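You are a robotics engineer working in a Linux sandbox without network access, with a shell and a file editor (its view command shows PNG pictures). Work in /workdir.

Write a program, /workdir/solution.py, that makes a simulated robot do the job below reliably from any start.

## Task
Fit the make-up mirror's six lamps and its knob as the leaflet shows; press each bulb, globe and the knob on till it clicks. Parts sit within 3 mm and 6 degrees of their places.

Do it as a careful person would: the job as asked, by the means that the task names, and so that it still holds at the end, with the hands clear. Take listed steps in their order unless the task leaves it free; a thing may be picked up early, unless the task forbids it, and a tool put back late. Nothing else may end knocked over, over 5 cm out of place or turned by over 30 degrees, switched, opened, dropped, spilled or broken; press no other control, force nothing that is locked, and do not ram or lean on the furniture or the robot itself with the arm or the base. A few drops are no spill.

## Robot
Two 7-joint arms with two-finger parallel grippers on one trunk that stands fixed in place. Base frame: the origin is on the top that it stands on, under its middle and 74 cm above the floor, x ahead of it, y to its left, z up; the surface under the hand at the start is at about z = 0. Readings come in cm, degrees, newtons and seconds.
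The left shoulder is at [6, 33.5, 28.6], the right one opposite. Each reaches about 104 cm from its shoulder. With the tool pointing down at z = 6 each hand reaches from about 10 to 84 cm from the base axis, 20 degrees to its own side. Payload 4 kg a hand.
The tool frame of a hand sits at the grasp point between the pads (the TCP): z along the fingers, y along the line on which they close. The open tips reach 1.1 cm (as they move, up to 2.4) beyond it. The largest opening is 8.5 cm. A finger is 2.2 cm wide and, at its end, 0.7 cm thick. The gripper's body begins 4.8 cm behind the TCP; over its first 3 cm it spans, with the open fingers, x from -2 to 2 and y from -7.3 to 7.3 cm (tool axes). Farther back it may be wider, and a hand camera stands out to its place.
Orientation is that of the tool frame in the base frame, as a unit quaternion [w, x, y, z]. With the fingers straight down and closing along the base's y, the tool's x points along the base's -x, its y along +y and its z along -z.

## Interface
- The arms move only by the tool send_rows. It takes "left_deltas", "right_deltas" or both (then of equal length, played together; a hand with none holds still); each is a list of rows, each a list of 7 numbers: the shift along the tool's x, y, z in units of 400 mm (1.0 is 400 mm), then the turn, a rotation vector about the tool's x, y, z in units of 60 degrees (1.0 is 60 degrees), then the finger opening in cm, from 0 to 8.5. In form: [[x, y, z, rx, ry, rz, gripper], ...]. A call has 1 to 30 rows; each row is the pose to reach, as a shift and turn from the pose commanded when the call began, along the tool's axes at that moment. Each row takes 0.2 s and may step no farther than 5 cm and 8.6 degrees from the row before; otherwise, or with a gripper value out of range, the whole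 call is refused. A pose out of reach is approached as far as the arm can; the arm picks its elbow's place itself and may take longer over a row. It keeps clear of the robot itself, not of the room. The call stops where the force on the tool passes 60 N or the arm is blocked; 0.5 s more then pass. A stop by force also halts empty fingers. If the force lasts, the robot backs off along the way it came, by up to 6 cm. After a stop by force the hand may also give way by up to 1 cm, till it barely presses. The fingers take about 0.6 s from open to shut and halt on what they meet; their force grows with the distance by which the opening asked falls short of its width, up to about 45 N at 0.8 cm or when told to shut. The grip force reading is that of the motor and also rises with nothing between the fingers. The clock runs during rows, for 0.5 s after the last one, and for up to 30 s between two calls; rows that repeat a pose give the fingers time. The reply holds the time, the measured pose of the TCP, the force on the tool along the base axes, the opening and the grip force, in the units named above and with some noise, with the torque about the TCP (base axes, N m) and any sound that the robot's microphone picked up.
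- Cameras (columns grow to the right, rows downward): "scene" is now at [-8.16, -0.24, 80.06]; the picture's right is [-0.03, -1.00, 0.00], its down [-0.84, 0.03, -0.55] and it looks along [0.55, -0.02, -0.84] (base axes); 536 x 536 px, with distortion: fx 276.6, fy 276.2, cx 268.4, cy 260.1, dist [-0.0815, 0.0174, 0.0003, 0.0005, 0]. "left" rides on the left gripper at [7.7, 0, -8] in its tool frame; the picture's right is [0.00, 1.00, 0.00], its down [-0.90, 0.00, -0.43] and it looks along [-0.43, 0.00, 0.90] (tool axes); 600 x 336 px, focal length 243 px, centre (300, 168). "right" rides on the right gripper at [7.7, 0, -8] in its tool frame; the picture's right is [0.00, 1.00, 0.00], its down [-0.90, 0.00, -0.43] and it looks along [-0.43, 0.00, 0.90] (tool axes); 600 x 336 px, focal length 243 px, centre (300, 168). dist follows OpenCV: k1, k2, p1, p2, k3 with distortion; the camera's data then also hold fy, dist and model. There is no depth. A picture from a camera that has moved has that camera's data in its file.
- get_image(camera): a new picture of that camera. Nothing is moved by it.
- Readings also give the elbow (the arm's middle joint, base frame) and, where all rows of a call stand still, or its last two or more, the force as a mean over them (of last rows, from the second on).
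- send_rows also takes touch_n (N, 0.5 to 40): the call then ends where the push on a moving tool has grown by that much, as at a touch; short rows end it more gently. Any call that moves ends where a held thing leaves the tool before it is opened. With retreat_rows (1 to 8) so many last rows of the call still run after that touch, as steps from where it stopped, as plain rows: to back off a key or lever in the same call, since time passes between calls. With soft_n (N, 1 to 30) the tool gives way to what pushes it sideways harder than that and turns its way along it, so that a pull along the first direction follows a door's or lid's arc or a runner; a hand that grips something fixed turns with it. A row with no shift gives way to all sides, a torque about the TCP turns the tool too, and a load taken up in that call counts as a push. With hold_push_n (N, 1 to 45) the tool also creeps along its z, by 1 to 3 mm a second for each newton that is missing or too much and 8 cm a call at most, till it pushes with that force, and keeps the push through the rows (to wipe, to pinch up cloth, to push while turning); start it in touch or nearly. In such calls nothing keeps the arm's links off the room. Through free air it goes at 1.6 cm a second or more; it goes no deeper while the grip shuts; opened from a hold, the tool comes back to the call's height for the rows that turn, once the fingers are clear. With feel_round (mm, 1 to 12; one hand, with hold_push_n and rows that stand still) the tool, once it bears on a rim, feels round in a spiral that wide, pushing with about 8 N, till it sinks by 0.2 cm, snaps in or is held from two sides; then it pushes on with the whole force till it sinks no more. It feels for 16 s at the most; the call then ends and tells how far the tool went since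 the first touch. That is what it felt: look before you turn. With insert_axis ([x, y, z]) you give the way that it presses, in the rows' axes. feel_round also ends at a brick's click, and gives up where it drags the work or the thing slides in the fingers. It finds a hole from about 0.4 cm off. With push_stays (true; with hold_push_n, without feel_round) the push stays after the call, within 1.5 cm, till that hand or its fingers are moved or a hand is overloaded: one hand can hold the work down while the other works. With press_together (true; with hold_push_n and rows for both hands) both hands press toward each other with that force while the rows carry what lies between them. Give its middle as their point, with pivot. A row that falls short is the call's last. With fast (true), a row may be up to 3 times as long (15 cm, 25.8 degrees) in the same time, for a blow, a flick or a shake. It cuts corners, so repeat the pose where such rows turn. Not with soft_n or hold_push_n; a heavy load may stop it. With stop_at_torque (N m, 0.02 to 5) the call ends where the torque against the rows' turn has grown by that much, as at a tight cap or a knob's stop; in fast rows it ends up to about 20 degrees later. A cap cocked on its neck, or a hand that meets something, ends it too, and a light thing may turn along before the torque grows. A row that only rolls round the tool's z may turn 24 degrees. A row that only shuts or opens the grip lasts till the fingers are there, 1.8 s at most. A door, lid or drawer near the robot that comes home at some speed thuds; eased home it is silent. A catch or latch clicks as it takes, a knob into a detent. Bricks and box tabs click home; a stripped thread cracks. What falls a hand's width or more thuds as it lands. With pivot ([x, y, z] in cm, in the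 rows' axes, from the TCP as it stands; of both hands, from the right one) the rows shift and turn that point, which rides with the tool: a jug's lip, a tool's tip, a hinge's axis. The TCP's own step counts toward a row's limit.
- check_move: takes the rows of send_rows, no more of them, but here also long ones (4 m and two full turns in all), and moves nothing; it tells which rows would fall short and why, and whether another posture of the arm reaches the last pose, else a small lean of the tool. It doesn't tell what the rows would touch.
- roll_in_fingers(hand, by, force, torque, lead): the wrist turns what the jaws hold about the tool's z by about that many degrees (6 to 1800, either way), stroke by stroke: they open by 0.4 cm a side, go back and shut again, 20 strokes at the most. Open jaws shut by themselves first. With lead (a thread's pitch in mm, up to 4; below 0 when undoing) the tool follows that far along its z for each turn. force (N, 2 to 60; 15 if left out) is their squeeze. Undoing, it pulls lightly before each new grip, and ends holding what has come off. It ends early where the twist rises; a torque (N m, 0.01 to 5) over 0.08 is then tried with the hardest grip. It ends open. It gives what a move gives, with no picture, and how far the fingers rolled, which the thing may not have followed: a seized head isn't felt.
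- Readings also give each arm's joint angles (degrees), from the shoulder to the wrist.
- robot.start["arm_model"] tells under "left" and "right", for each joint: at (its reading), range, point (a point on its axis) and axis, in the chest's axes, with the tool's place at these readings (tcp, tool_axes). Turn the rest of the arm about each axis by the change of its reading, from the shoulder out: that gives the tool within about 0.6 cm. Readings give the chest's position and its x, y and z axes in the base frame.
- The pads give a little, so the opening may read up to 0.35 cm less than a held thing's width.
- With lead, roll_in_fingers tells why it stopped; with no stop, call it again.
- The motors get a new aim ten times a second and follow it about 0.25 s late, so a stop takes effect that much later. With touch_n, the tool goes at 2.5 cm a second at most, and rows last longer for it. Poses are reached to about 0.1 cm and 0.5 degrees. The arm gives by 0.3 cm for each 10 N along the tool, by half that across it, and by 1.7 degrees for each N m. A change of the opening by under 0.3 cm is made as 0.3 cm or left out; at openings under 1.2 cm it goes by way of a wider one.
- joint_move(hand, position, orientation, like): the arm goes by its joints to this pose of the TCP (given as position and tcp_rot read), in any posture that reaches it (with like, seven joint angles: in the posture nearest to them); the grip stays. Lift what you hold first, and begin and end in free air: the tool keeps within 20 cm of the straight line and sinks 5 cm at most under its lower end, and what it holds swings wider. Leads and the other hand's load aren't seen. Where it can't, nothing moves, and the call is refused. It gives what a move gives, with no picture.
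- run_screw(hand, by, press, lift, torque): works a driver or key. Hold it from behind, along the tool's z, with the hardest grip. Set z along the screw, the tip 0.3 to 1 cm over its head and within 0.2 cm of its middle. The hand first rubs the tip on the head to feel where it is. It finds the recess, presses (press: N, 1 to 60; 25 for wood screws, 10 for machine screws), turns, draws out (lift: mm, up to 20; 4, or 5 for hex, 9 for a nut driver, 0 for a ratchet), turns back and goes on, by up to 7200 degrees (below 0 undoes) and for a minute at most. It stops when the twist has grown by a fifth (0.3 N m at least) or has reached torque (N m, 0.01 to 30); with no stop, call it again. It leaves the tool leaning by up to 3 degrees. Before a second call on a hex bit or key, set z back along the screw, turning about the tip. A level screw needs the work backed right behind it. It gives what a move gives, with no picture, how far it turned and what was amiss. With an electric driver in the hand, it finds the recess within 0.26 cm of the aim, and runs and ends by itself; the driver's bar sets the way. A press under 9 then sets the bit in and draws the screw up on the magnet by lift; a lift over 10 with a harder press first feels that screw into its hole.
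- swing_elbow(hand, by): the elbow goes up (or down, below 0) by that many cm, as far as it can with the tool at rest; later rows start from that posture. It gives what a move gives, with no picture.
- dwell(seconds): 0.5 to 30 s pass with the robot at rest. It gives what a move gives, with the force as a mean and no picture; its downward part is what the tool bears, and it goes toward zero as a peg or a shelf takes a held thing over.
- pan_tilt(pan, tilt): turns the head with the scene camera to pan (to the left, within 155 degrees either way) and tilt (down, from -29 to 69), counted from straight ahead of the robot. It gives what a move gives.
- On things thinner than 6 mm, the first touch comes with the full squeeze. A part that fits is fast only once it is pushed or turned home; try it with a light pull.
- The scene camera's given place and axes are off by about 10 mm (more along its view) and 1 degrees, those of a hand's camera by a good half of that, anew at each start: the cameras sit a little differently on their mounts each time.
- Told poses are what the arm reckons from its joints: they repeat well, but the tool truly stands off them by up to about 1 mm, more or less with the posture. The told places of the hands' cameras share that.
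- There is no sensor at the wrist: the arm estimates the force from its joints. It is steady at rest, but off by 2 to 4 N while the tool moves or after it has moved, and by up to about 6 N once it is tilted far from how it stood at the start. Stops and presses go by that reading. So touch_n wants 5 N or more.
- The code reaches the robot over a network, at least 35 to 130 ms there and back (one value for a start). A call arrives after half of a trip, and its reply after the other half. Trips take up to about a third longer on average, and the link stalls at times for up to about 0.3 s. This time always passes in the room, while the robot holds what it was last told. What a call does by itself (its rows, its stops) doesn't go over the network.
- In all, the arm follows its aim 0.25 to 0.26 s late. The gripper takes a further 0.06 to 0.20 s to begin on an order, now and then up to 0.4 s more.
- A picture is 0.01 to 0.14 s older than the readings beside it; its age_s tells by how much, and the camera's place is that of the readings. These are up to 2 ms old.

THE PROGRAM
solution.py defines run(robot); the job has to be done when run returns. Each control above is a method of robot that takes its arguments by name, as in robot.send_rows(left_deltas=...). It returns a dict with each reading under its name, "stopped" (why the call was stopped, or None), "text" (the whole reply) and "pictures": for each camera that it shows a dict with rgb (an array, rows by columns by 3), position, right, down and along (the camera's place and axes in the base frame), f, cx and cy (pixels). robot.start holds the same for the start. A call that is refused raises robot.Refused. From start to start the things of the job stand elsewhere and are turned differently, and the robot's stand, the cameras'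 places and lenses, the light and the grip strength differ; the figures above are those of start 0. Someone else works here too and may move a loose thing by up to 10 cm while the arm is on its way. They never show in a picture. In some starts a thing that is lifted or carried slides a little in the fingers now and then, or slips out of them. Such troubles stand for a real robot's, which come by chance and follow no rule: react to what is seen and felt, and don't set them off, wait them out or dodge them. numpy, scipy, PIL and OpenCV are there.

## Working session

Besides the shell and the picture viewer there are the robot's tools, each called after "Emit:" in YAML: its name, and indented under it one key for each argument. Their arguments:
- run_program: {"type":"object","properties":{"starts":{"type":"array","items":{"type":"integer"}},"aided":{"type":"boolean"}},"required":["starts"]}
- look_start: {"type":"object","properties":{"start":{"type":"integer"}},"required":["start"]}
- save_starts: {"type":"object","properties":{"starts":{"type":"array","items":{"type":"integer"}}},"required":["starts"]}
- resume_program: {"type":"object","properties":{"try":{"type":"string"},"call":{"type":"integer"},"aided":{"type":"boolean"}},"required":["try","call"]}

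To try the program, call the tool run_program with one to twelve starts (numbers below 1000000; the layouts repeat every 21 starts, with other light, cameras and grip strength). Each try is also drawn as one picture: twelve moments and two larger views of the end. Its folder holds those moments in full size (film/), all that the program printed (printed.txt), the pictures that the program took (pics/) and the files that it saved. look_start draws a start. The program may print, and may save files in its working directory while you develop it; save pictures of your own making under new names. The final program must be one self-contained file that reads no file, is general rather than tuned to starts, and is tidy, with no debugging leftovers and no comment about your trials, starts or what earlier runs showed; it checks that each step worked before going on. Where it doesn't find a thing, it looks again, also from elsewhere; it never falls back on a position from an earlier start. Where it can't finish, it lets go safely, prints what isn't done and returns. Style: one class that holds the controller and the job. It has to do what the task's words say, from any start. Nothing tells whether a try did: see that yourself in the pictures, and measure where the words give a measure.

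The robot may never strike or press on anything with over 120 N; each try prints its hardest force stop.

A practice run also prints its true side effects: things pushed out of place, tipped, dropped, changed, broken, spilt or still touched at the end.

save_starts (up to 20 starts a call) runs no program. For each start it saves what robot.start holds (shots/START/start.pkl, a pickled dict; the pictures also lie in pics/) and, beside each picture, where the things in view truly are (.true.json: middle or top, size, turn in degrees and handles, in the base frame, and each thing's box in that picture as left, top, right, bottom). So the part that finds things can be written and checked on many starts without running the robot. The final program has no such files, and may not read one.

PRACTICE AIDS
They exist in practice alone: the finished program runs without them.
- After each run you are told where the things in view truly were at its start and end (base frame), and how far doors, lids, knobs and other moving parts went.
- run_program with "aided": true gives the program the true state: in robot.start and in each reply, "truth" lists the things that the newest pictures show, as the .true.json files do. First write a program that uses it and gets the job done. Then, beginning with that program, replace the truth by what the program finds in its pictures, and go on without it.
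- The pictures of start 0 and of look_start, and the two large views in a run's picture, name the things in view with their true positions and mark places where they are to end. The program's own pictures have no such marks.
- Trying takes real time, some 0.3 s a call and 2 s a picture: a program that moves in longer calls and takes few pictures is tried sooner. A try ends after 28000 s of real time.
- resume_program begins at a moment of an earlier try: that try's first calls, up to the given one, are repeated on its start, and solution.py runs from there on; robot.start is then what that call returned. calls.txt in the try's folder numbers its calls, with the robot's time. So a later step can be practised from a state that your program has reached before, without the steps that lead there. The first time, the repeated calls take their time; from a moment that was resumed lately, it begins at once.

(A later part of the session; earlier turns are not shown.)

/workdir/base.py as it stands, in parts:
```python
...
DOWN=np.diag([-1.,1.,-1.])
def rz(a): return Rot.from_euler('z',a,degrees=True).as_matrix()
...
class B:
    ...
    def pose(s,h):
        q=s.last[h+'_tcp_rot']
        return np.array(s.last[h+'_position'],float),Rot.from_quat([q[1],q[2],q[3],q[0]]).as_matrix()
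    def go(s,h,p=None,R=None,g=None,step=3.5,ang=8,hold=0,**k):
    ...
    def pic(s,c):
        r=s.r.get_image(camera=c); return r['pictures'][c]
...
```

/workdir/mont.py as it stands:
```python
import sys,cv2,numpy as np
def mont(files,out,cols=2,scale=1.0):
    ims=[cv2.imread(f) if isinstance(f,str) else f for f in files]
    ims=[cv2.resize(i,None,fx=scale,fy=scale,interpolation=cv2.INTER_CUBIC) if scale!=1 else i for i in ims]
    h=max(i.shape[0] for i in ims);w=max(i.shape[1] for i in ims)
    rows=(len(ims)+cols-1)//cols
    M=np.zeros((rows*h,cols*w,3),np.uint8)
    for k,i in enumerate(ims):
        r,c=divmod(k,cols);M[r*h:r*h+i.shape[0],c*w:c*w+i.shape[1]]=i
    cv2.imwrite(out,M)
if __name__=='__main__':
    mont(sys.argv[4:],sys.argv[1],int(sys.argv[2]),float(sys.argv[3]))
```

View /workdir/v/a.png

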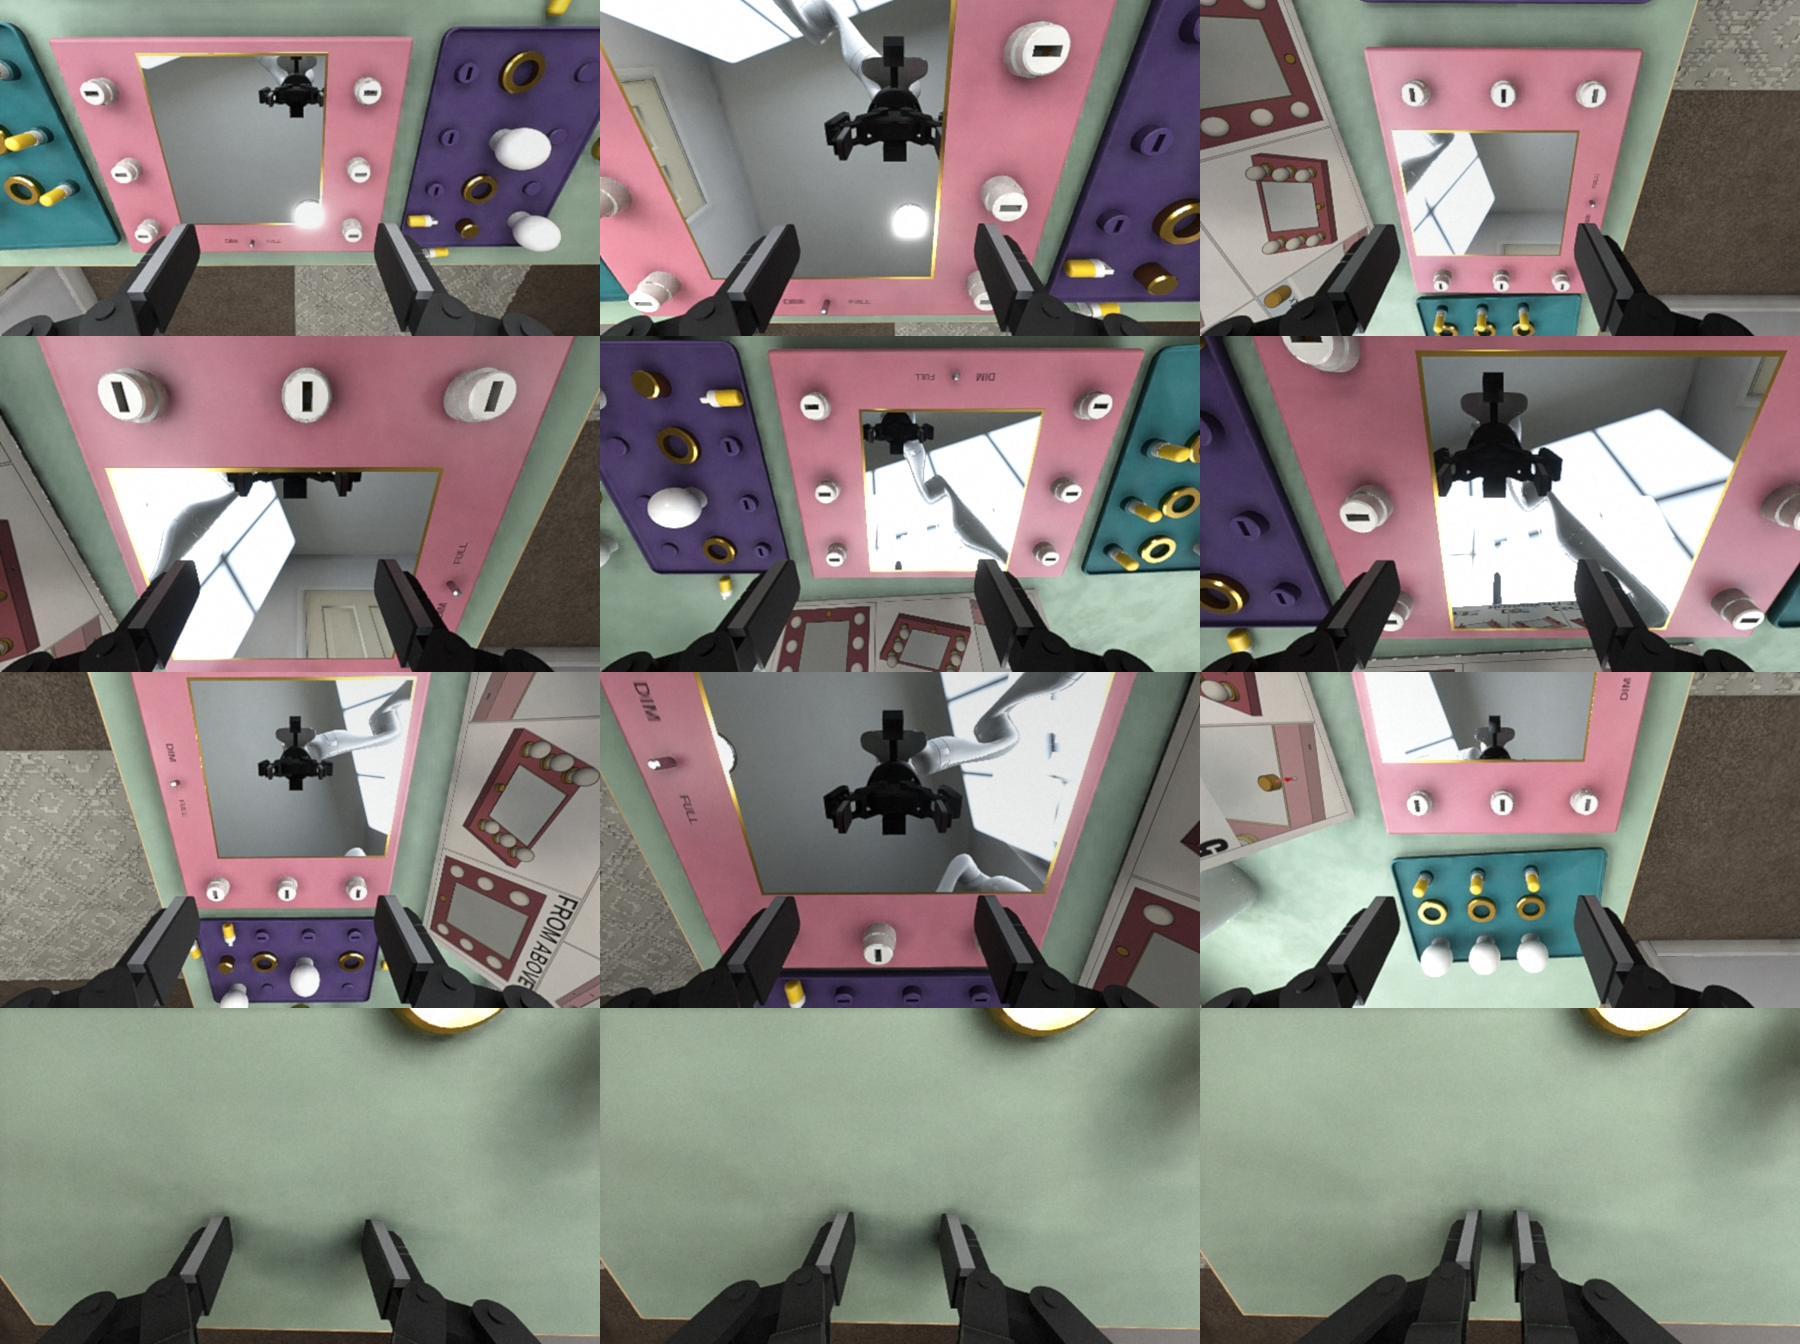

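```bash
cd /workdir; cat > off.py <<'E'
import numpy as np,cv2,json,glob
from scipy.spatial.transform import Rotation as Rot
from scipy.optimize import least_squares
from scipy import ndimage as ndi
np.set_printoptions(precision=3,suppress=True,linewidth=200)
def load(f):
    d=json.load(open(f[:-4]+'.json')); d={k:(np.array(v) if isinstance(v,list) else v) for k,v in d.items()}
    d['rgb']=cv2.imread(f)[:,:,::-1].copy(); return d
def cam(p,c=np.zeros(7)):
    R=np.array([p['right'],p['down'],p['along']]).T
    u,_,v=np.linalg.svd(R);R=u@v
    return p['position']+R@c[:3],R@Rot.from_rotvec(c[3:6],degrees=True).as_matrix(),p['f']*(1+c[6]/100)
def proj(p,P,c=np.zeros(7)):
    o,R,f=cam(p,c); q=(np.asarray(P)-o)@R
    return np.stack([p['cx']+f*q[...,0]/q[...,2],p['cy']+f*q[...,1]/q[...,2]],-1)
def back(p,uv,z,c=np.zeros(7)):
    o,R,f=cam(p,c); uv=np.asarray(uv,float)
    d=np.stack([(uv[...,0]-p['cx'])/f,(uv[...,1]-p['cy'])/f,np.ones(uv.shape[:-1])],-1)@R.T
    return o+d*((z-o[2])/d[...,2])[...,None]
def ortho(p,x,y,z,half,res,c=np.zeros(7)):
    g=np.arange(-half,half+res/2,res)
    X,Y=np.meshgrid(x+g,y+g,indexing='ij')
    uv=proj(p,np.stack([X,Y,0*X+z],-1),c).astype(np.float32)
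    return cv2.remap(p['rgb'],uv[...,0],uv[...,1],cv2.INTER_CUBIC)
E
cat > ba.py <<'E'
from off import *
fs=sorted(glob.glob('runs/007_start0/pics/*right.png'))+sorted(glob.glob('runs/005_start0/pics/00[57]_right.png'))+sorted(glob.glob('runs/006_start0/pics/0[12][057]_right.png'))
S0=np.array([[x,y,5.2] for y in (-19.5,7.5) for x in (37.8,46.5,55.3)])
obs=[]
for f in fs:
    p=load(f); g=p['rgb'].astype(np.float32).min(2)
    cl=cv2.morphologyEx(g,cv2.MORPH_CLOSE,cv2.getStructuringElement(cv2.MORPH_ELLIPSE,(17,17)))
    dk=(cl-g)/cl
    lab,n=ndi.label((dk>0.35)&(cl>130))
    for i in range(1,n+1):
        m=lab==i
        if m.sum()<8 or m.sum()>600: continue
        ring=ndi.binary_dilation(m,iterations=3)&~ndi.binary_dilation(m,iterations=2)
        c=p['rgb'][ring].astype(float)
        if np.percentile(c.min(1)/c.max(1),15)<0.8 or np.percentile(c.min(1),15)<120: continue
        mm=ndi.binary_dilation(m,iterations=2)
        w=np.clip((np.median(g[ring])-g)/(np.median(g[ring])-g[m].min())/0.7-0.15,0,1)*mm
        v,u=ndi.center_of_mass(w)
        P=back(p,[u,v],5.2); d=np.linalg.norm(S0-P,axis=1)
        if d.min()<3: obs.append((p,d.argmin(),np.array([u,v]))); print(f[-24:],d.argmin(),P,m.sum())
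def res(x):
    S=x[7:].reshape(6,3)
    return np.concatenate([proj(p,S[k],x[:7])-uv for p,k,uv in obs])
r=least_squares(res,np.r_[np.zeros(7),S0.ravel()],loss='soft_l1',f_scale=0.4)
print(r.x[:7]);print(r.x[7:].reshape(6,3));print(np.abs(r.fun).mean(),np.abs(r.fun).max()); print(r.fun.reshape(-1,2).T)
np.save('cal0.npy',r.x)
E
python3 ba.py | tail -22
```

```text
tart0/pics/007_right.png 3 [37.533  8.47   5.2  ] 68
tart0/pics/007_right.png 0 [ 37.607 -19.007   5.2  ] 55
tart0/pics/015_right.png 5 [55.621  8.277  5.2  ] 248
tart0/pics/015_right.png 1 [ 46.917 -18.717   5.2  ] 98
tart0/pics/017_right.png 5 [55.291  8.552  5.2  ] 129
tart0/pics/017_right.png 1 [ 46.054 -17.655   5.2  ] 29
tart0/pics/017_right.png 1 [ 46.54  -18.989   5.2  ] 13
tart0/pics/020_right.png 2 [ 55.598 -19.03    5.2  ] 328
[ 0.592 -0.349 -0.304 -0.232  0.203  0.133 -0.062]
[[ 37.986 -19.713   5.225]
 [ 46.981 -19.681   5.264]
 [ 55.98  -19.732   5.261]
 [ 38.019   7.699   5.246]
 [ 47.013   7.697   5.278]
 [ 55.992   7.69    5.264]]
0.8357291648942297 20.784469521902793
[[  0.17    0.075   0.322   0.347   0.149 -13.415  -0.068  -0.154   0.096   0.025   0.035  -0.03    0.91    0.824   3.768  -0.021   0.118   0.291  -0.08   -2.881   0.08    0.116   0.1    -0.255
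   -0.704   0.189   0.136   0.003  -9.094  -0.259   0.106  -0.011  -0.005  -1.105   0.092  -0.658  -0.335  -0.188  -0.107  -0.246  -0.205  -0.151  -0.157   0.644   0.225   0.255   0.243   0.233
    0.109   0.066   0.072  -0.924   0.371  20.784   0.377  -0.307]
 [  0.131   0.177   0.048   0.119   0.088   3.782   0.008  -0.093   0.13   -0.273   0.12   -0.3    -0.265   0.215   0.016   0.145   0.211  -0.145   0.16    7.797  -0.076   0.025  -0.184   0.231
    0.029   0.07    0.527   0.462   5.904   0.151   0.093  -0.222  -0.286  -3.459  -0.129  -0.176  -0.167  -0.177  -0.179  -0.449   0.24   -0.087  -0.206  -0.184  -0.228  -0.031  -0.024  -0.016
    0.044   0.571  -0.001   0.199  -0.011  -1.562   0.19   -0.098]]/workdir/ba.py:15: RuntimeWarning: invalid value encountered in divide
  if np.percentile(c.min(1)/c.max(1),15)<0.8 or np.percentile(c.min(1),15)<120: continue
```

```bash
cd /workdir; cat > meas.py <<'E'
from off import *
from mont import mont
c=np.load('cal0.npy')[:7]
def side(f,P,w,z0,z1,res=0.0125,c=c):
    # picture resampled on the vertical plane through P facing the camera, with cm grid
    p=load(f); o,_,_=cam(p,c); d=np.array(P)-o[:2]; d/=np.linalg.norm(d); t=np.array([d[1],-d[0]])
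    s=np.arange(-w,w,res); z=np.arange(z1,z0,-res); S,Z=np.meshgrid(s,z)
    uv=proj(p,np.stack([P[0]+t[0]*S,P[1]+t[1]*S,Z],-1),c).astype(np.float32)
    im=cv2.remap(p['rgb'],uv[...,0],uv[...,1],cv2.INTER_CUBIC)[:,:,::-1].copy()
    for k in np.arange(np.ceil(z0*2)/2,z1,0.5):
        y=int((z1-k)/res); cv2.line(im,(0,y),(im.shape[1],y),(0,0,255),1) if k%1==0 else cv2.line(im,(0,y),(20,y),(0,0,255),1); cv2.putText(im,'%.1f'%k,(22,y-2),0,0.45,(255,0,0),1)
    return im
def over(f,circ,c=c,sc=7,pad=12):
    p=load(f); a=np.linspace(0,2*np.pi,73)
    U=[proj(p,np.stack([x+r*np.cos(a),y+r*np.sin(a),z+0*a],-1),c) for x,y,z,r in circ]
    A=np.concatenate(U); lo=np.maximum(A.min(0)-pad,0).astype(int); hi=(A.max(0)+pad).astype(int)
    im=cv2.resize(p['rgb'][lo[1]:hi[1],lo[0]:hi[0],::-1],None,fx=sc,fy=sc,interpolation=cv2.INTER_CUBIC)
    for u in U:
        for q in ((u-lo+0.5)*sc-0.5)[::2]: cv2.circle(im,tuple(np.round(q).astype(int)),1,(255,0,0),-1)
    return im
if __name__=='__main__':
    R='runs/006_start0/pics/'
    s=lambda x,y:[(x,y,5.2,1.1),(x,y,4.2,1.3),(x,y,3.2,1.3)]
    sp=[(58.9,-6,3.2,.3),(58.9,-6,4.4,.3)]
    ims=[over(R+'022_right.png',s(56,-19.7),sc=5),over(R+'020_right.png',s(56,-19.7),sc=5),over(R+'017_right.png',s(56,7.7),sc=6),over(R+'022_right.png',sp),over(R+'020_right.png',sp),over(R+'015_right.png',sp)]
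    mont(ims,'v/a.png',3)
E
python3 meas.py
```

```text
(no output)
```

View /workdir/v/a.png

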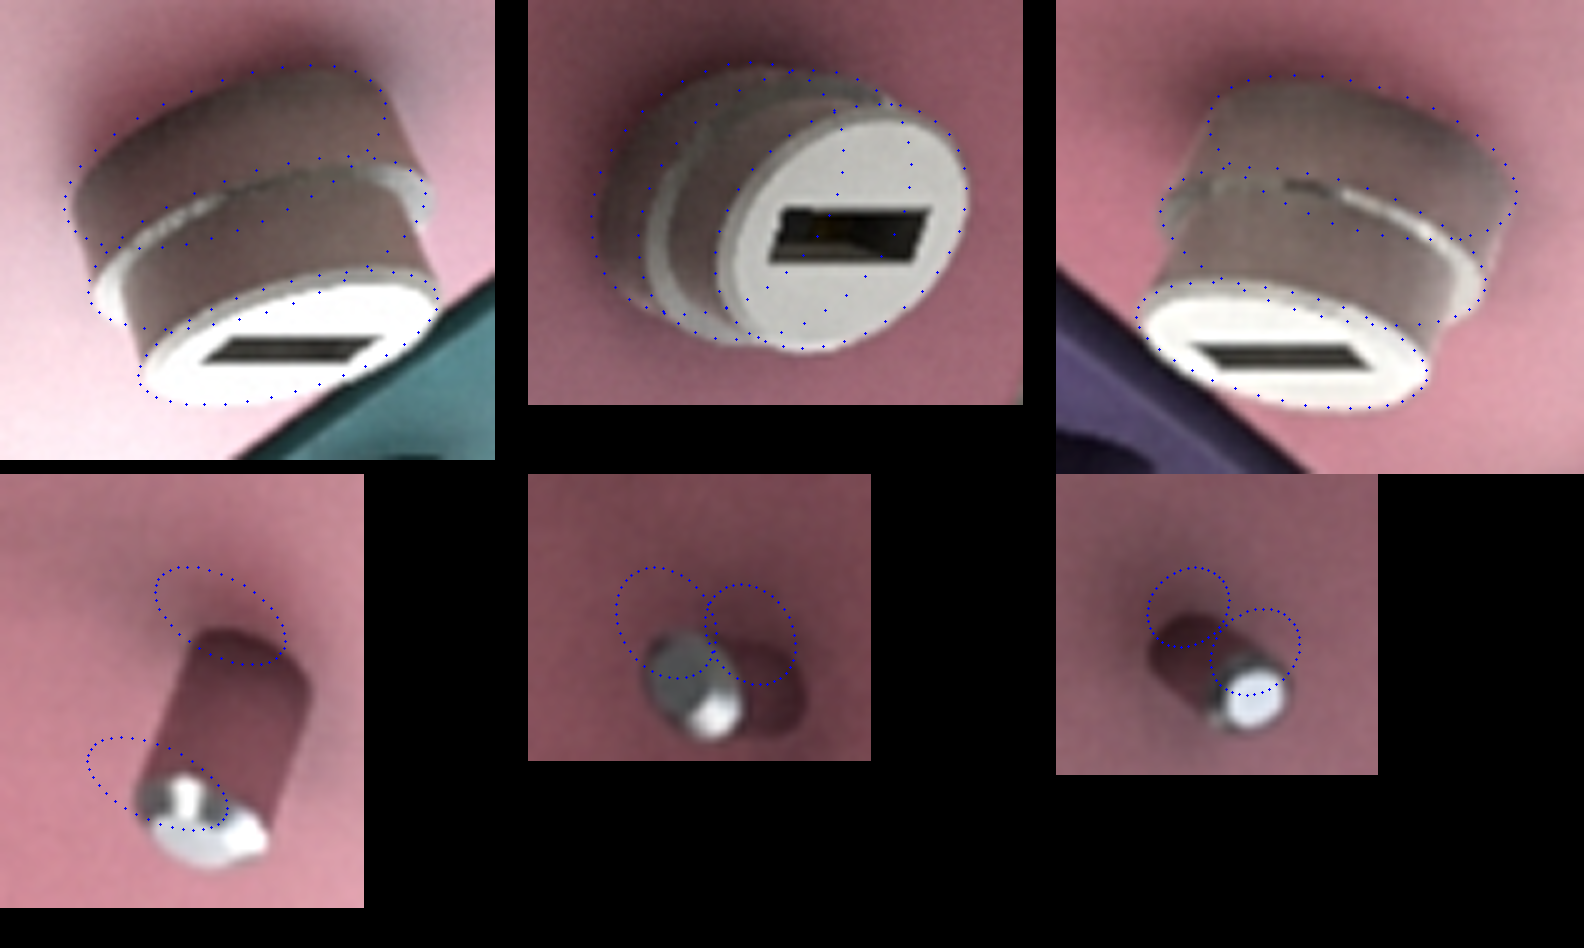

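```bash
cd /workdir; cat > m2.py <<'E'
from meas import *
R='runs/006_start0/pics/'
sp=[(58.55,-6,3.2,.3),(58.55,-6,4.3,.3),(58.55,-6,4.4,.2)]
col=lambda x,y:[(x,y,1.5,1.35),(x,y,1.35,2.2),(x,y,1.5,2.05),(x,y,.5,2.2)]
bu=lambda x,y:[(x,y,1.5,1.1),(x,y,1.5,.8),(x,y,2.3,.8),(x,y,4.2,.75),(x,y,4.5,.45)]
gl=lambda x,y:[(x,y,.5,1.5)]+[(x,y,3.45+2.45*np.sin(a),2.45*np.cos(a)) for a in (-.8,0,.8)]
ims=[over(R+'022_right.png',sp,sc=6),over(R+'020_right.png',sp),over(R+'031_right.png',col(51.4,-37.1),sc=5,pad=6),over(R+'035_right.png',col(51.4,-37.1),sc=5,pad=6),over(R+'026_right.png',col(51.4,-37.1),sc=6,pad=6),
over(R+'029_right.png',bu(51.1,-30.9),sc=5,pad=6),over(R+'035_right.png',gl(51.8,-44.5),sc=4,pad=6),over(R+'029_right.png',gl(51.8,-44.5),sc=6,pad=6)]
o=ortho(load('runs/007_start0/pics/'+sorted(glob.glob('runs/007_start0/pics/*right.png'))[4].split('/')[-1]),47,7.7,5.2,1.5,0.0075,c)[:,:,::-1].copy()
for k in range(-15,16): cv2.line(o,(int(200+k*13.33),190),(int(200+k*13.33),200+(k%5==0)*8),(0,0,255),1); cv2.line(o,(190,int(200+k*13.33)),(200+(k%5==0)*8,int(200+k*13.33)),(0,0,255),1)
mont(ims+[o],'v/a.png',3)
E
python3 m2.py
```

```text
(no output)
```

View /workdir/v/a.png

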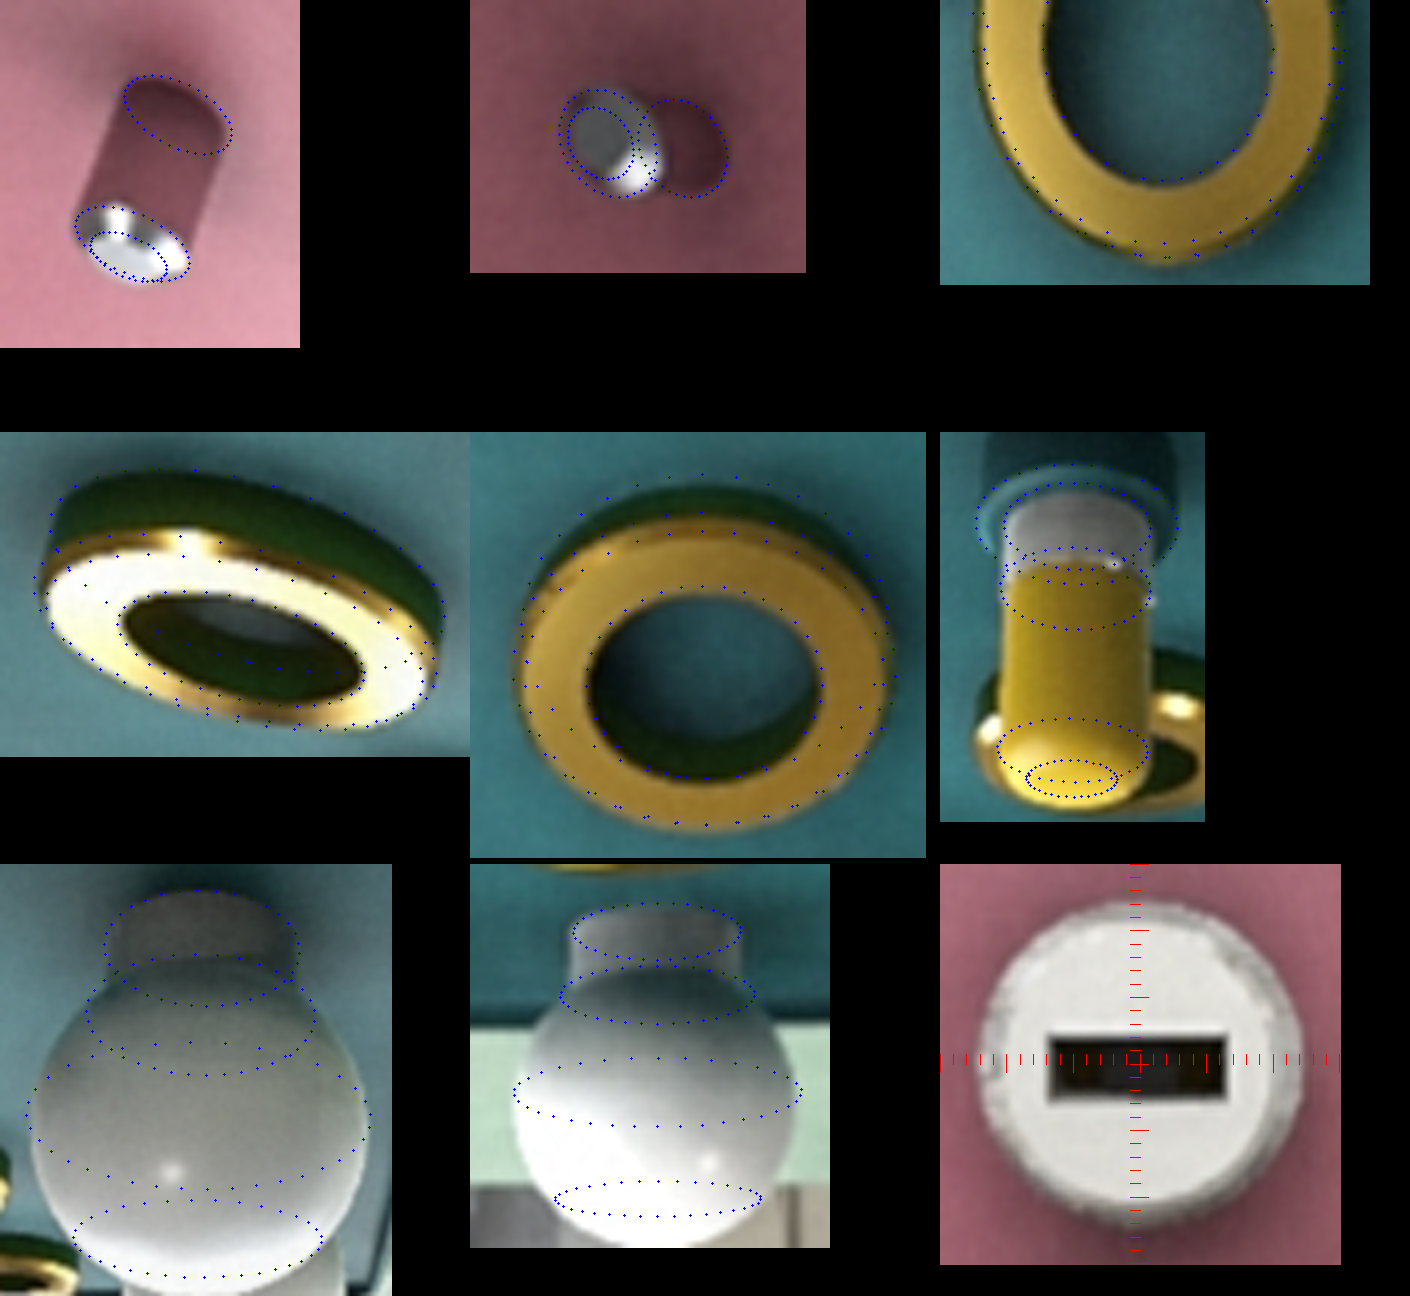

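```bash
cd /workdir; cat >> base.py <<'E'
    def fine(s,h,p,R=None,**k):
        s.go(h,p,R,**k)
        for _ in range(2):
            if np.linalg.norm(s.pose(h)[0]-p)>0.04: s.go(h,p,R)
    def say(s):
        print('   >>',' | '.join(l for l in s.last['text'].split('\n') if not l.startswith(('left_','right_','chest','head','t:','left joints','right joints'))))
    def push(s,h,n=5,**k):
        s.last=s.r.send_rows(**{h+'_deltas':[[0,0,0,0,0,0,s.g[h]]]*n},**k)
        print('push',k,s.last[h+'_position'],s.last[h+'_wrist_force'],s.last[h+'_gripper_width'],'t',s.last['t']); s.say()
    def truth(s,name,xy,c='right'):
        T=s.r.get_image(camera=c)['truth']
        print('   TRUE',[(t['centre'],t['yaw'],t['tilt'],t['foot_top_z']) for t in T if name in t['name'] and np.linalg.norm(np.array(t['centre'][:2])-xy)<3.5])
E
cat base.py > solution.py; cat >> solution.py <<'E'
def run(robot):
    b=B(robot); h='right'
    robot.pan_tilt(pan=0,tilt=-20); robot.get_image(camera='scene')
    b.go('left',[40,55,15],rz(90)@DOWN); b.pic('left')
    R=rz(-90)@DOWN
    def pick(xy,z,R,g0,g1):
        b.go(h,[*xy,z+9],R,g=g0); b.fine(h,[*xy,z+2],R); b.fine(h,[*xy,z],R); b.go(h,g=g1,hold=4); b.say(); b.pic(h)
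        b.go(h,[*xy,13]); b.pic(h)
    # collar
    S=np.array([38,-19.7])
    pick([36.4,-37.9],2.9,R,5.6,4.1)
    b.go(h,[*S,13],R); b.pic(h); b.fine(h,[*S,8.0],R); b.pic(h)
    b.go(h,[*S,5.5],step=0.25,touch_n=5); b.say(); b.truth('collar',S)
    b.go(h,g=5.6,hold=2); b.go(h,[*S,13]); b.truth('collar',S)
    # bulb
    R0=rz(-180)@DOWN
    pick([36.1,-31.7],4.9,rz(-87)@DOWN,3.0,0)
    b.go(h,[*S,13],R0); b.pic(h); b.fine(h,[*S,9.9],R0); b.pic(h)
    b.go(h,[*S,8.4],step=0.15,touch_n=5); b.say(); b.truth('bulb',S)
    for f in (10,20,30,40):
        b.push(h,hold_push_n=f); b.truth('bulb',S)
    b.go(h,g=3,hold=2); b.go(h,[*S,14]); b.truth('bulb',S)
    # globe
    b.go(h,[40,-35,15],R)
    R1=rz(-45)@DOWN
    pick([36.8,-45.3],4.6,R1,6.4,4.6)
    b.go(h,[36.8,-45.3,15]);b.go(h,[*S,15],R1); b.pic(h); b.fine(h,[*S,12.8],R1); b.pic(h)
    b.fine(h,[*S,9.8],R1); b.pic(h)
    b.go(h,[*S,8.0],step=0.15,touch_n=5); b.say(); b.truth('globe',S)
    for f in (10,20,30,40):
        b.push(h,hold_push_n=f); b.truth('globe',S)
    b.go(h,g=6.4,hold=2); b.go(h,[*S,16]); b.truth('globe',S)
E
```

```text
(no output)
```

Emit:
run_program:
  starts: [0]
  aided: true

```text
start 0: the program ran to its end; ended at 87 s after 90 calls; force stops 0; side effects: none; picture: runs/008_start0/film.png
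truly, at the start (base frame, cm): lamp collar middle [36.4, -37.9, 1.0], turned 93.0 degrees; lamp collar middle [43.9, -37.5, 1.0], turned 93.0 degrees; lamp collar middle [51.4, -37.1, 1.0], turned 93.0 degrees; lamp collar middle [36.5, 25.5, 1.0], turned 90.0 degrees; lamp collar middle [45.4, 41.3, 0.5], turned -136.0 degrees; lamp collar middle [51.5, 25.5, 1.0], turned 90.0 degrees; plug-in bulb middle [36.1, -31.7, 2.6], turned -177.0 degrees; opal globe middle [36.8, -45.3, 3.2], turned 93.0 degrees; plug-in bulb middle [43.6, -31.3, 2.6], turned -177.0 degrees; opal globe middle [44.3, -44.9, 3.2], turned 93.0 degrees; plug-in bulb middle [51.1, -30.9, 2.6], turned -177.0 degrees; opal globe middle [51.8, -44.5, 3.2], turned 93.0 degrees; plug-in bulb middle [29.1, 27.0, 0.8], turned 75.0 degrees; opal globe middle [37.2, 42.5, 2.7], turned -60.0 degrees; plug-in bulb middle [56.7, 18.5, 1.3], turned -172.0 degrees; opal globe middle [44.6, 26.5, 3.2], turned -81.0 degrees
truly, at the end (base frame, cm): lamp collar middle [38.1, -19.7, 3.7], turned 93.0 degrees; lamp collar middle [43.9, -37.5, 1.0], turned 93.0 degrees; lamp collar middle [51.4, -37.1, 1.0], turned 93.0 degrees; opal globe middle [38.0, -19.7, 7.0], turned 90.0 degrees; plug-in bulb middle [43.6, -31.3, 2.6], turned -177.0 degrees; opal globe middle [44.3, -44.9, 3.2], turned 93.0 degrees; plug-in bulb middle [51.1, -30.9, 2.6], turned -177.0 degrees; opal globe middle [51.8, -44.5, 3.2], turned 93.0 degrees; opal globe middle [37.2, 42.5, 2.7], turned -60.0 degrees; mirror frame middle [47.0, -6.0, 2.6], turned 90.0 degrees; teal tray middle [46.9, -38.4, 0.8], turned 93.0 degrees; mirror leaflet middle [17.3, -2.3, 13.3], turned 94.0 degrees
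38.  -19.7  12.8] -> [ 37.95 -19.76  12.73] rot err 0.17802087575435446 F [1.2, 0.5, 1.6] w 4.72 3.6 q [14.9, 20.9, -9.5, 120.0, 5.3, 39.4, 107.1] None t 70.8 []
go right [ 38.  -19.7  12.8] -> [ 38.1  -19.62  12.91] rot err 0.21023193151506003 F [1.2, -0.1, 0.8] w 4.72 3.3 q [15.0, 20.8, -9.5, 119.7, 5.3, 39.7, 107.0] None t 71.5 []
go right [ 38.  -19.7  12.8] -> [ 38.02 -19.75  12.78] rot err 0.45400296056037714 F [1.6, 0.6, -0.3] w 4.72 2.8 q [14.8, 20.8, -9.6, 120.0, 5.4, 39.4, 107.5] None t 72.3 []
go right [ 38.  -19.7   9.8] -> [ 37.92 -19.77   9.75] rot err 0.3634095026410851 F [1.8, 2.7, 2.2] w 4.72 3.1 q [15.2, 24.9, -9.0, 121.7, 6.4, 34.2, 106.1] None t 73.1 []
go right [ 38.  -19.7   9.8] -> [ 38.   -19.66   9.85] rot err 0.21173723038609588 F [1.7, -1.2, 1.4] w 4.72 4.0 q [15.6, 24.6, -8.8, 122.0, 6.7, 33.7, 105.6] None t 73.8 []
go right [ 38.  -19.7   9.8] -> [ 38.02 -19.66   9.75] rot err 0.2117372303860956 F [2.0, 0.1, 0.4] w 4.72 3.2 q [15.7, 24.8, -8.8, 122.0, 6.7, 33.6, 105.6] None t 74.6 []
go right [ 38.  -19.7   8. ] -> [ 38.08 -19.75   8.35] rot err 0.0 F [1.8, 0.0, 0.2] w 5.6 0.1 q [15.7, 26.7, -8.5, 122.8, 7.4, 30.9, 105.2] stopped in row 12 (right hand): the force on the tool changed by as much as was asked; the commanded pose now lies on the row's line, as far along as the tool got t 77.5 []
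   >> stopped in row 12 (right hand): the force on the tool changed by as much as was asked; the commanded pose now lies on the row's line, as far along as the tool got
   TRUE [([38.0, -19.7, 7.0], 92.0, 0, [4.3, 9.7])]
push {'hold_push_n': 10} [38.0, -19.71, 7.33] [1.1, 0.7, 3.2] 4.64 t 79.2
   >> 
   TRUE [([38.0, -19.7, 7.0], 90.0, 0, [4.3, 9.7])]
push {'hold_push_n': 20} [38.03, -19.74, 5.38] [2.1, 0.8, 2.4] 4.64 t 80.8
   >> 
   TRUE [([38.0, -19.7, 7.0], 90.0, 0, [4.3, 9.7])]
push {'hold_push_n': 30} [38.07, -19.7, 5.38] [-2.9, -2.1, 29.8] 4.6 t 82.4
   >> 
   TRUE [([38.0, -19.7, 7.0], 90.0, 0, [4.3, 9.7])]
push {'hold_push_n': 40} [38.08, -19.69, 5.38] [-3.9, -2.9, 38.8] 4.6 t 84.0
   >> 
   TRUE [([38.0, -19.7, 7.0], 90.0, 0, [4.3, 9.7])]
go right [ 38.08 -19.69   5.38] -> [ 38.05 -19.69   5.36] rot err 0.10580060721295764 F [2.0, 0.7, 1.3] w 6.4 0.0 q [16.6, 31.0, -7.6, 124.1, 9.2, 25.4, 103.4] None t 85.8 []
go right [ 38.  -19.7  16. ] -> [ 37.92 -19.71  14.51] rot err 0.114573326615322 F [2.2, -0.8, 0.5] w 6.4 0.1 q [12.7, 19.0, -12.1, 118.6, 5.8, 43.0, 106.4] None t 87.3 []
   TRUE [([38.0, -19.7, 7.0], 90.0, 0, [4.3, 9.7])]
```

```bash
cd /workdir; cat $(ls -d runs/* | tail -1)/printed.txt | sed -E 's/ q \[[^]]*\]//; s/rot err ([0-9]\.[0-9]{2})[0-9]*/re \1/' | cut -c1-400
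```

```text
go left [40. 55. 15.] -> [40.04 54.92 15.  ] re 0.08 F [-0.6, -1.3, -1.0] w 8.52 0.1 None t 5.9 []
go right [ 36.4 -37.9  11.9] -> [ 36.46 -37.82  11.93] re 0.34 F [1.6, 0.4, 0.6] w 5.6 0.0 None t 9.7 []
go right [ 36.4 -37.9   4.9] -> [ 36.45 -37.93   4.89] re 0.25 F [1.3, 1.5, 2.3] w 5.64 0.1 None t 11.6 []
go right [ 36.4 -37.9   4.9] -> [ 36.44 -37.92   4.88] re 0.25 F [1.3, 1.5, 2.3] w 5.6 0.2 None t 12.3 []
go right [ 36.4 -37.9   4.9] -> [ 36.34 -37.93   4.99] re 0.36 F [2.1, 0.5, 1.4] w 5.64 0.1 None t 13.1 []
go right [ 36.4 -37.9   2.9] -> [ 36.37 -37.92   2.83] re 0.25 F [2.3, -0.1, 1.6] w 5.6 0.0 None t 13.8 []
go right [ 36.4 -37.9   2.9] -> [ 36.44 -37.87   2.98] re 0.25 F [2.0, 0.7, 0.9] w 5.64 0.1 None t 14.5 []
go right [ 36.4 -37.9   2.9] -> [ 36.4  -37.86   2.88] re 0.25 F [2.1, 0.3, 0.5] w 5.6 0.1 None t 15.3 []
go right [ 36.4  -37.86   2.88] -> [ 36.4  -37.84   2.88] re 0.51 F [2.2, 0.4, -0.4] w 4.4 17.1 None t 17.4 []
   >> 
go right [ 36.4 -37.9  13. ] -> [ 36.4  -37.97  12.99] re 0.19 F [1.3, -0.8, 0.8] w 4.4 17.2 None t 18.8 []
go right [ 38.  -19.7  13. ] -> [ 37.99 -19.7   12.93] re 1.27e-14 F [1.9, -1.2, 1.0] w 4.4 16.4 None t 20.6 []
go right [ 38.  -19.7   8. ] -> [ 37.99 -19.74   8.04] re 0.11 F [1.6, 1.8, 2.6] w 4.4 16.8 None t 21.7 []
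go right [ 38.  -19.7   8. ] -> [ 37.99 -19.62   8.08] re 0.11 F [2.6, -0.4, 1.0] w 4.4 16.9 None t 22.5 []
go right [ 38.  -19.7   8. ] -> [ 37.97 -19.73   7.94] re 0.14 F [2.2, 0.9, 1.0] w 4.4 16.9 None t 23.2 []
go right [ 38.  -19.7   5.5] -> [ 38.09 -19.69   5.58] re 0.18 F [1.8, 0.7, 3.9] w 4.4 16.8 None t 25.8 []
   >> 
   TRUE [([38.1, -19.7, 3.7], 93.0, 0, [3.2, 4.2])]
go right [ 38.09 -19.69   5.58] -> [ 38.09 -19.69   5.57] rot err 0.0 F [1.8, 0.4, 1.7] w 5.6 0.1 None t 27.2 []
go right [ 38.  -19.7  13. ] -> [ 37.98 -19.74  12.95] rot err 0.0 F [2.6, 0.7, -0.3] w 5.6 0.0 None t 28.5 []
   TRUE [([38.1, -19.7, 3.7], 93.0, 0, [3.2, 4.2])]
go right [ 36.1 -31.7  13.9] -> [ 36.06 -31.67  13.98] re 0.14 F [3.1, 1.2, 0.3] w 3.0 0.1 None t 29.9 []
go right [ 36.1 -31.7   6.9] -> [ 36.1  -31.68   6.8 ] re 0.33 F [0.6, 0.4, 2.9] w 3.0 0.1 None t 31.1 []
go right [ 36.1 -31.7   6.9] -> [ 36.12 -31.71   6.96] re 0.47 F [1.7, 0.4, 2.4] w 3.0 0.0 None t 31.8 []
go right [ 36.1 -31.7   6.9] -> [ 36.13 -31.71   6.95] re 0.26 F [2.2, 1.4, 2.0] w 3.0 0.1 None t 32.6 []
go right [ 36.1 -31.7   4.9] -> [ 36.05 -31.72   4.8 ] re 0.59 F [1.0, 0.6, 1.2] w 3.0 0.1 None t 33.3 []
go right [ 36.1 -31.7   4.9] -> [ 36.16 -31.69   4.93] re 0.25 F [2.0, 0.7, 1.0] w 3.0 0.0 None t 34.0 []
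go right [ 36.1 -31.7   4.9] -> [ 36.05 -31.72   4.94] re 0.26 F [1.7, -0.7, 0.9] w 3.0 0.1 None t 34.8 []
go right [ 36.05 -31.72   4.94] -> [ 36.05 -31.7    4.95] rot err 0.0 F [1.8, -0.7, 1.2] w 1.56 44.5 None t 36.7 []
   >> 
go right [ 36.1 -31.7  13. ] -> [ 36.1  -31.69  13.  ] rot err 0.0 F [2.2, 0.7, -0.2] w 1.56 44.4 None t 38.1 []
go right [ 38.  -19.7  13. ] -> [ 38.02 -19.67  12.96] re 0.16 F [0.6, -0.1, 1.0] w 1.56 44.8 None t 41.1 []
go right [ 38.  -19.7   9.9] -> [ 38.   -19.73   9.92] re 0.22 F [2.4, -1.3, 1.2] w 1.56 44.7 None t 41.9 []
go right [ 38.  -19.7   8.4] -> [ 38.   -19.75   8.8 ] re 0.11 F [1.7, 1.1, 2.2] w 1.56 44.9 stopped in row 10 (right hand): the force on the tool changed by as much as was asked; the commanded pose now lies on the row's line, as far along as the tool got t 44.5 []
   >> stopped in row 10 (right hand): the force on the tool changed by as much as was asked; the commanded pose now lies on the row's line, as far along as the tool got
   TRUE [([38.0, -19.7, 6.4], 90.0, 0, [4.4, 8.3])]
push {'hold_push_n': 10} [38.05, -19.73, 8.79] [0.0, 0.0, 12.3] 1.56 t 46.1
   >> 
   TRUE [([38.0, -19.7, 6.4], 90.0, 0, [4.4, 8.3])]
push {'hold_push_n': 20} [38.06, -19.7, 8.76] [-0.5, -0.5, 19.4] 1.56 t 47.6
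   >> 
   TRUE [([38.0, -19.7, 6.4], 90.0, 0, [4.4, 8.3])]
push {'hold_push_n': 30} [38.07, -19.69, 8.75] [-2.0, -2.4, 29.3] 1.56 t 49.2
   >> 
   TRUE [([38.0, -19.7, 6.4], 90.0, 0, [4.4, 8.3])]
push {'hold_push_n': 40} [38.07, -19.72, 8.41] [-3.8, -3.9, 37.1] 1.6 t 50.9
   >> heard: snap
   TRUE [([38.0, -19.7, 6.3], 90.0, 0, [4.3, 8.2])]
go right [ 38.07 -19.72   8.41] -> [ 38.05 -19.72   8.4 ] re 0.16 F [2.1, 0.4, 1.4] w 3.04 0.1 None t 53.1 []
go right [ 38.  -19.7  14. ] -> [ 37.98 -19.73  12.6 ] re 0.57 F [2.7, -0.6, 1.0] w 3.04 0.2 None t 54.2 []
   TRUE [([38.0, -19.7, 6.3], 90.0, 0, [4.3, 8.2])]
go right [ 40. -35.  15.] -> [ 40.03 -35.    14.98] re 0.30 F [1.1, 0.9, 0.2] w 3.04 0.0 None t 57.1 []
go right [ 36.8 -45.3  13.6] -> [ 36.77 -45.23  13.55] re 0.47 F [0.8, 1.0, 1.0] w 6.44 0.0 None t 58.9 []
go right [ 36.8 -45.3   6.6] -> [ 36.84 -45.31   6.62] re 0.36 F [1.3, 0.5, 1.6] w 6.44 0.1 None t 59.9 []
go right [ 36.8 -45.3   6.6] -> [ 36.74 -45.31   6.61] re 0.25 F [0.1, 0.1, 0.3] w 6.44 0.0 None t 60.6 []
go right [ 36.8 -45.3   6.6] -> [ 36.88 -45.32   6.61] re 0.11 F [0.7, 0.1, 1.5] w 6.44 0.1 None t 61.3 []
go right [ 36.8 -45.3   4.6] -> [ 36.71 -45.27   4.6 ] re 0.35 F [2.4, 1.2, 1.0] w 6.44 0.1 None t 62.1 []
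go right [ 36.8 -45.3   4.6] -> [ 36.83 -45.33   4.65] re 0.25 F [1.1, -0.3, 0.6] w 6.44 0.2 None t 62.8 []
go right [ 36.8 -45.3   4.6] -> [ 36.86 -45.33   4.53] re 0.25 F [2.6, 0.2, 0.9] w 6.44 0.0 None t 63.6 []
go right [ 36.86 -45.33   4.53] -> [ 36.82 -45.32   4.52] re 0.51 F [1.3, -0.3, 0.9] w 4.72 3.4 None t 65.5 []
   >> 
go right [ 36.8 -45.3  13. ] -> [ 36.76 -45.32  13.09] re 0.16 F [1.3, 0.8, 0.2] w 4.72 2.5 None t 66.9 []
go right [ 36.8 -45.3  15. ] -> [ 36.85 -45.29  14.98] rot err 0.0 F [2.5, 1.0, -0.4] w 4.72 3.0 None t 67.7 []
go right [ 38.  -19.7  15. ] -> [ 37.98 -19.66  14.95] re 0.25 F [1.3, -1.3, 1.9] w 4.72 3.0 None t 70.0 []
go right [ 38.  -19.7  12.8] -> [ 37.95 -19.76  12.73] re 0.17 F [1.2, 0.5, 1.6] w 4.72 3.6 None t 70.8 []
go right [ 38.  -19.7  12.8] -> [ 38.1  -19.62  12.91] re 0.21 F [1.2, -0.1, 0.8] w 4.72 3.3 None t 71.5 []
go right [ 38.  -19.7  12.8] -> [ 38.02 -19.75  12.78] re 0.45 F [1.6, 0.6, -0.3] w 4.72 2.8 None t 72.3 []
go right [ 38.  -19.7   9.8] -> [ 37.92 -19.77   9.75] re 0.36 F [1.8, 2.7, 2.2] w 4.72 3.1 None t 73.1 []
go right [ 38.  -19.7   9.8] -> [ 38.   -19.66   9.85] re 0.21 F [1.7, -1.2, 1.4] w 4.72 4.0 None t 73.8 []
go right [ 38.  -19.7   9.8] -> [ 38.02 -19.66   9.75] re 0.21 F [2.0, 0.1, 0.4] w 4.72 3.2 None t 74.6 []
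go right [ 38.  -19.7   8. ] -> [ 38.08 -19.75   8.35] rot err 0.0 F [1.8, 0.0, 0.2] w 5.6 0.1 stopped in row 12 (right hand): the force on the tool changed by as much as was asked; the commanded pose now lies on the row's line, as far along as the tool got t 77.5 []
   >> stopped in row 12 (right hand): the force on the tool changed by as much as was asked; the commanded pose now lies on the row's line, as far along as the tool got
   TRUE [([38.0, -19.7, 7.0], 92.0, 0, [4.3, 9.7])]
push {'hold_push_n': 10} [38.0, -19.71, 7.33] [1.1, 0.7, 3.2] 4.64 t 79.2
   >> 
   TRUE [([38.0, -19.7, 7.0], 90.0, 0, [4.3, 9.7])]
push {'hold_push_n': 20} [38.03, -19.74, 5.38] [2.1, 0.8, 2.4] 4.64 t 80.8
   >> 
   TRUE [([38.0, -19.7, 7.0], 90.0, 0, [4.3, 9.7])]
push {'hold_push_n': 30} [38.07, -19.7, 5.38] [-2.9, -2.1, 29.8] 4.6 t 82.4
   >> 
   TRUE [([38.0, -19.7, 7.0], 90.0, 0, [4.3, 9.7])]
push {'hold_push_n': 40} [38.08, -19.69, 5.38] [-3.9, -2.9, 38.8] 4.6 t 84.0
   >> 
   TRUE [([38.0, -19.7, 7.0], 90.0, 0, [4.3, 9.7])]
go right [ 38.08 -19.69   5.38] -> [ 38.05 -19.69   5.36] re 0.10 F [2.0, 0.7, 1.3] w 6.4 0.0 None t 85.8 []
go right [ 38.  -19.7  16. ] -> [ 37.92 -19.71  14.51] re 0.11 F [2.2, -0.8, 0.5] w 6.4 0.1 None t 87.3 []
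   TRUE [([38.0, -19.7, 7.0], 90.0, 0, [4.3, 9.7])]
```

```bash
cd /workdir; python3 - <<'E'
from mont import *
import glob
f=sorted(glob.glob('runs/008_start0/pics/*right.png'))[1:]
print(len(f))
mont([f[i] for i in (0,1,3,5,6,7,9,10,16,17,19,20,21,22,26)],'v/a.png',3,1)
E
```

```text
27
```

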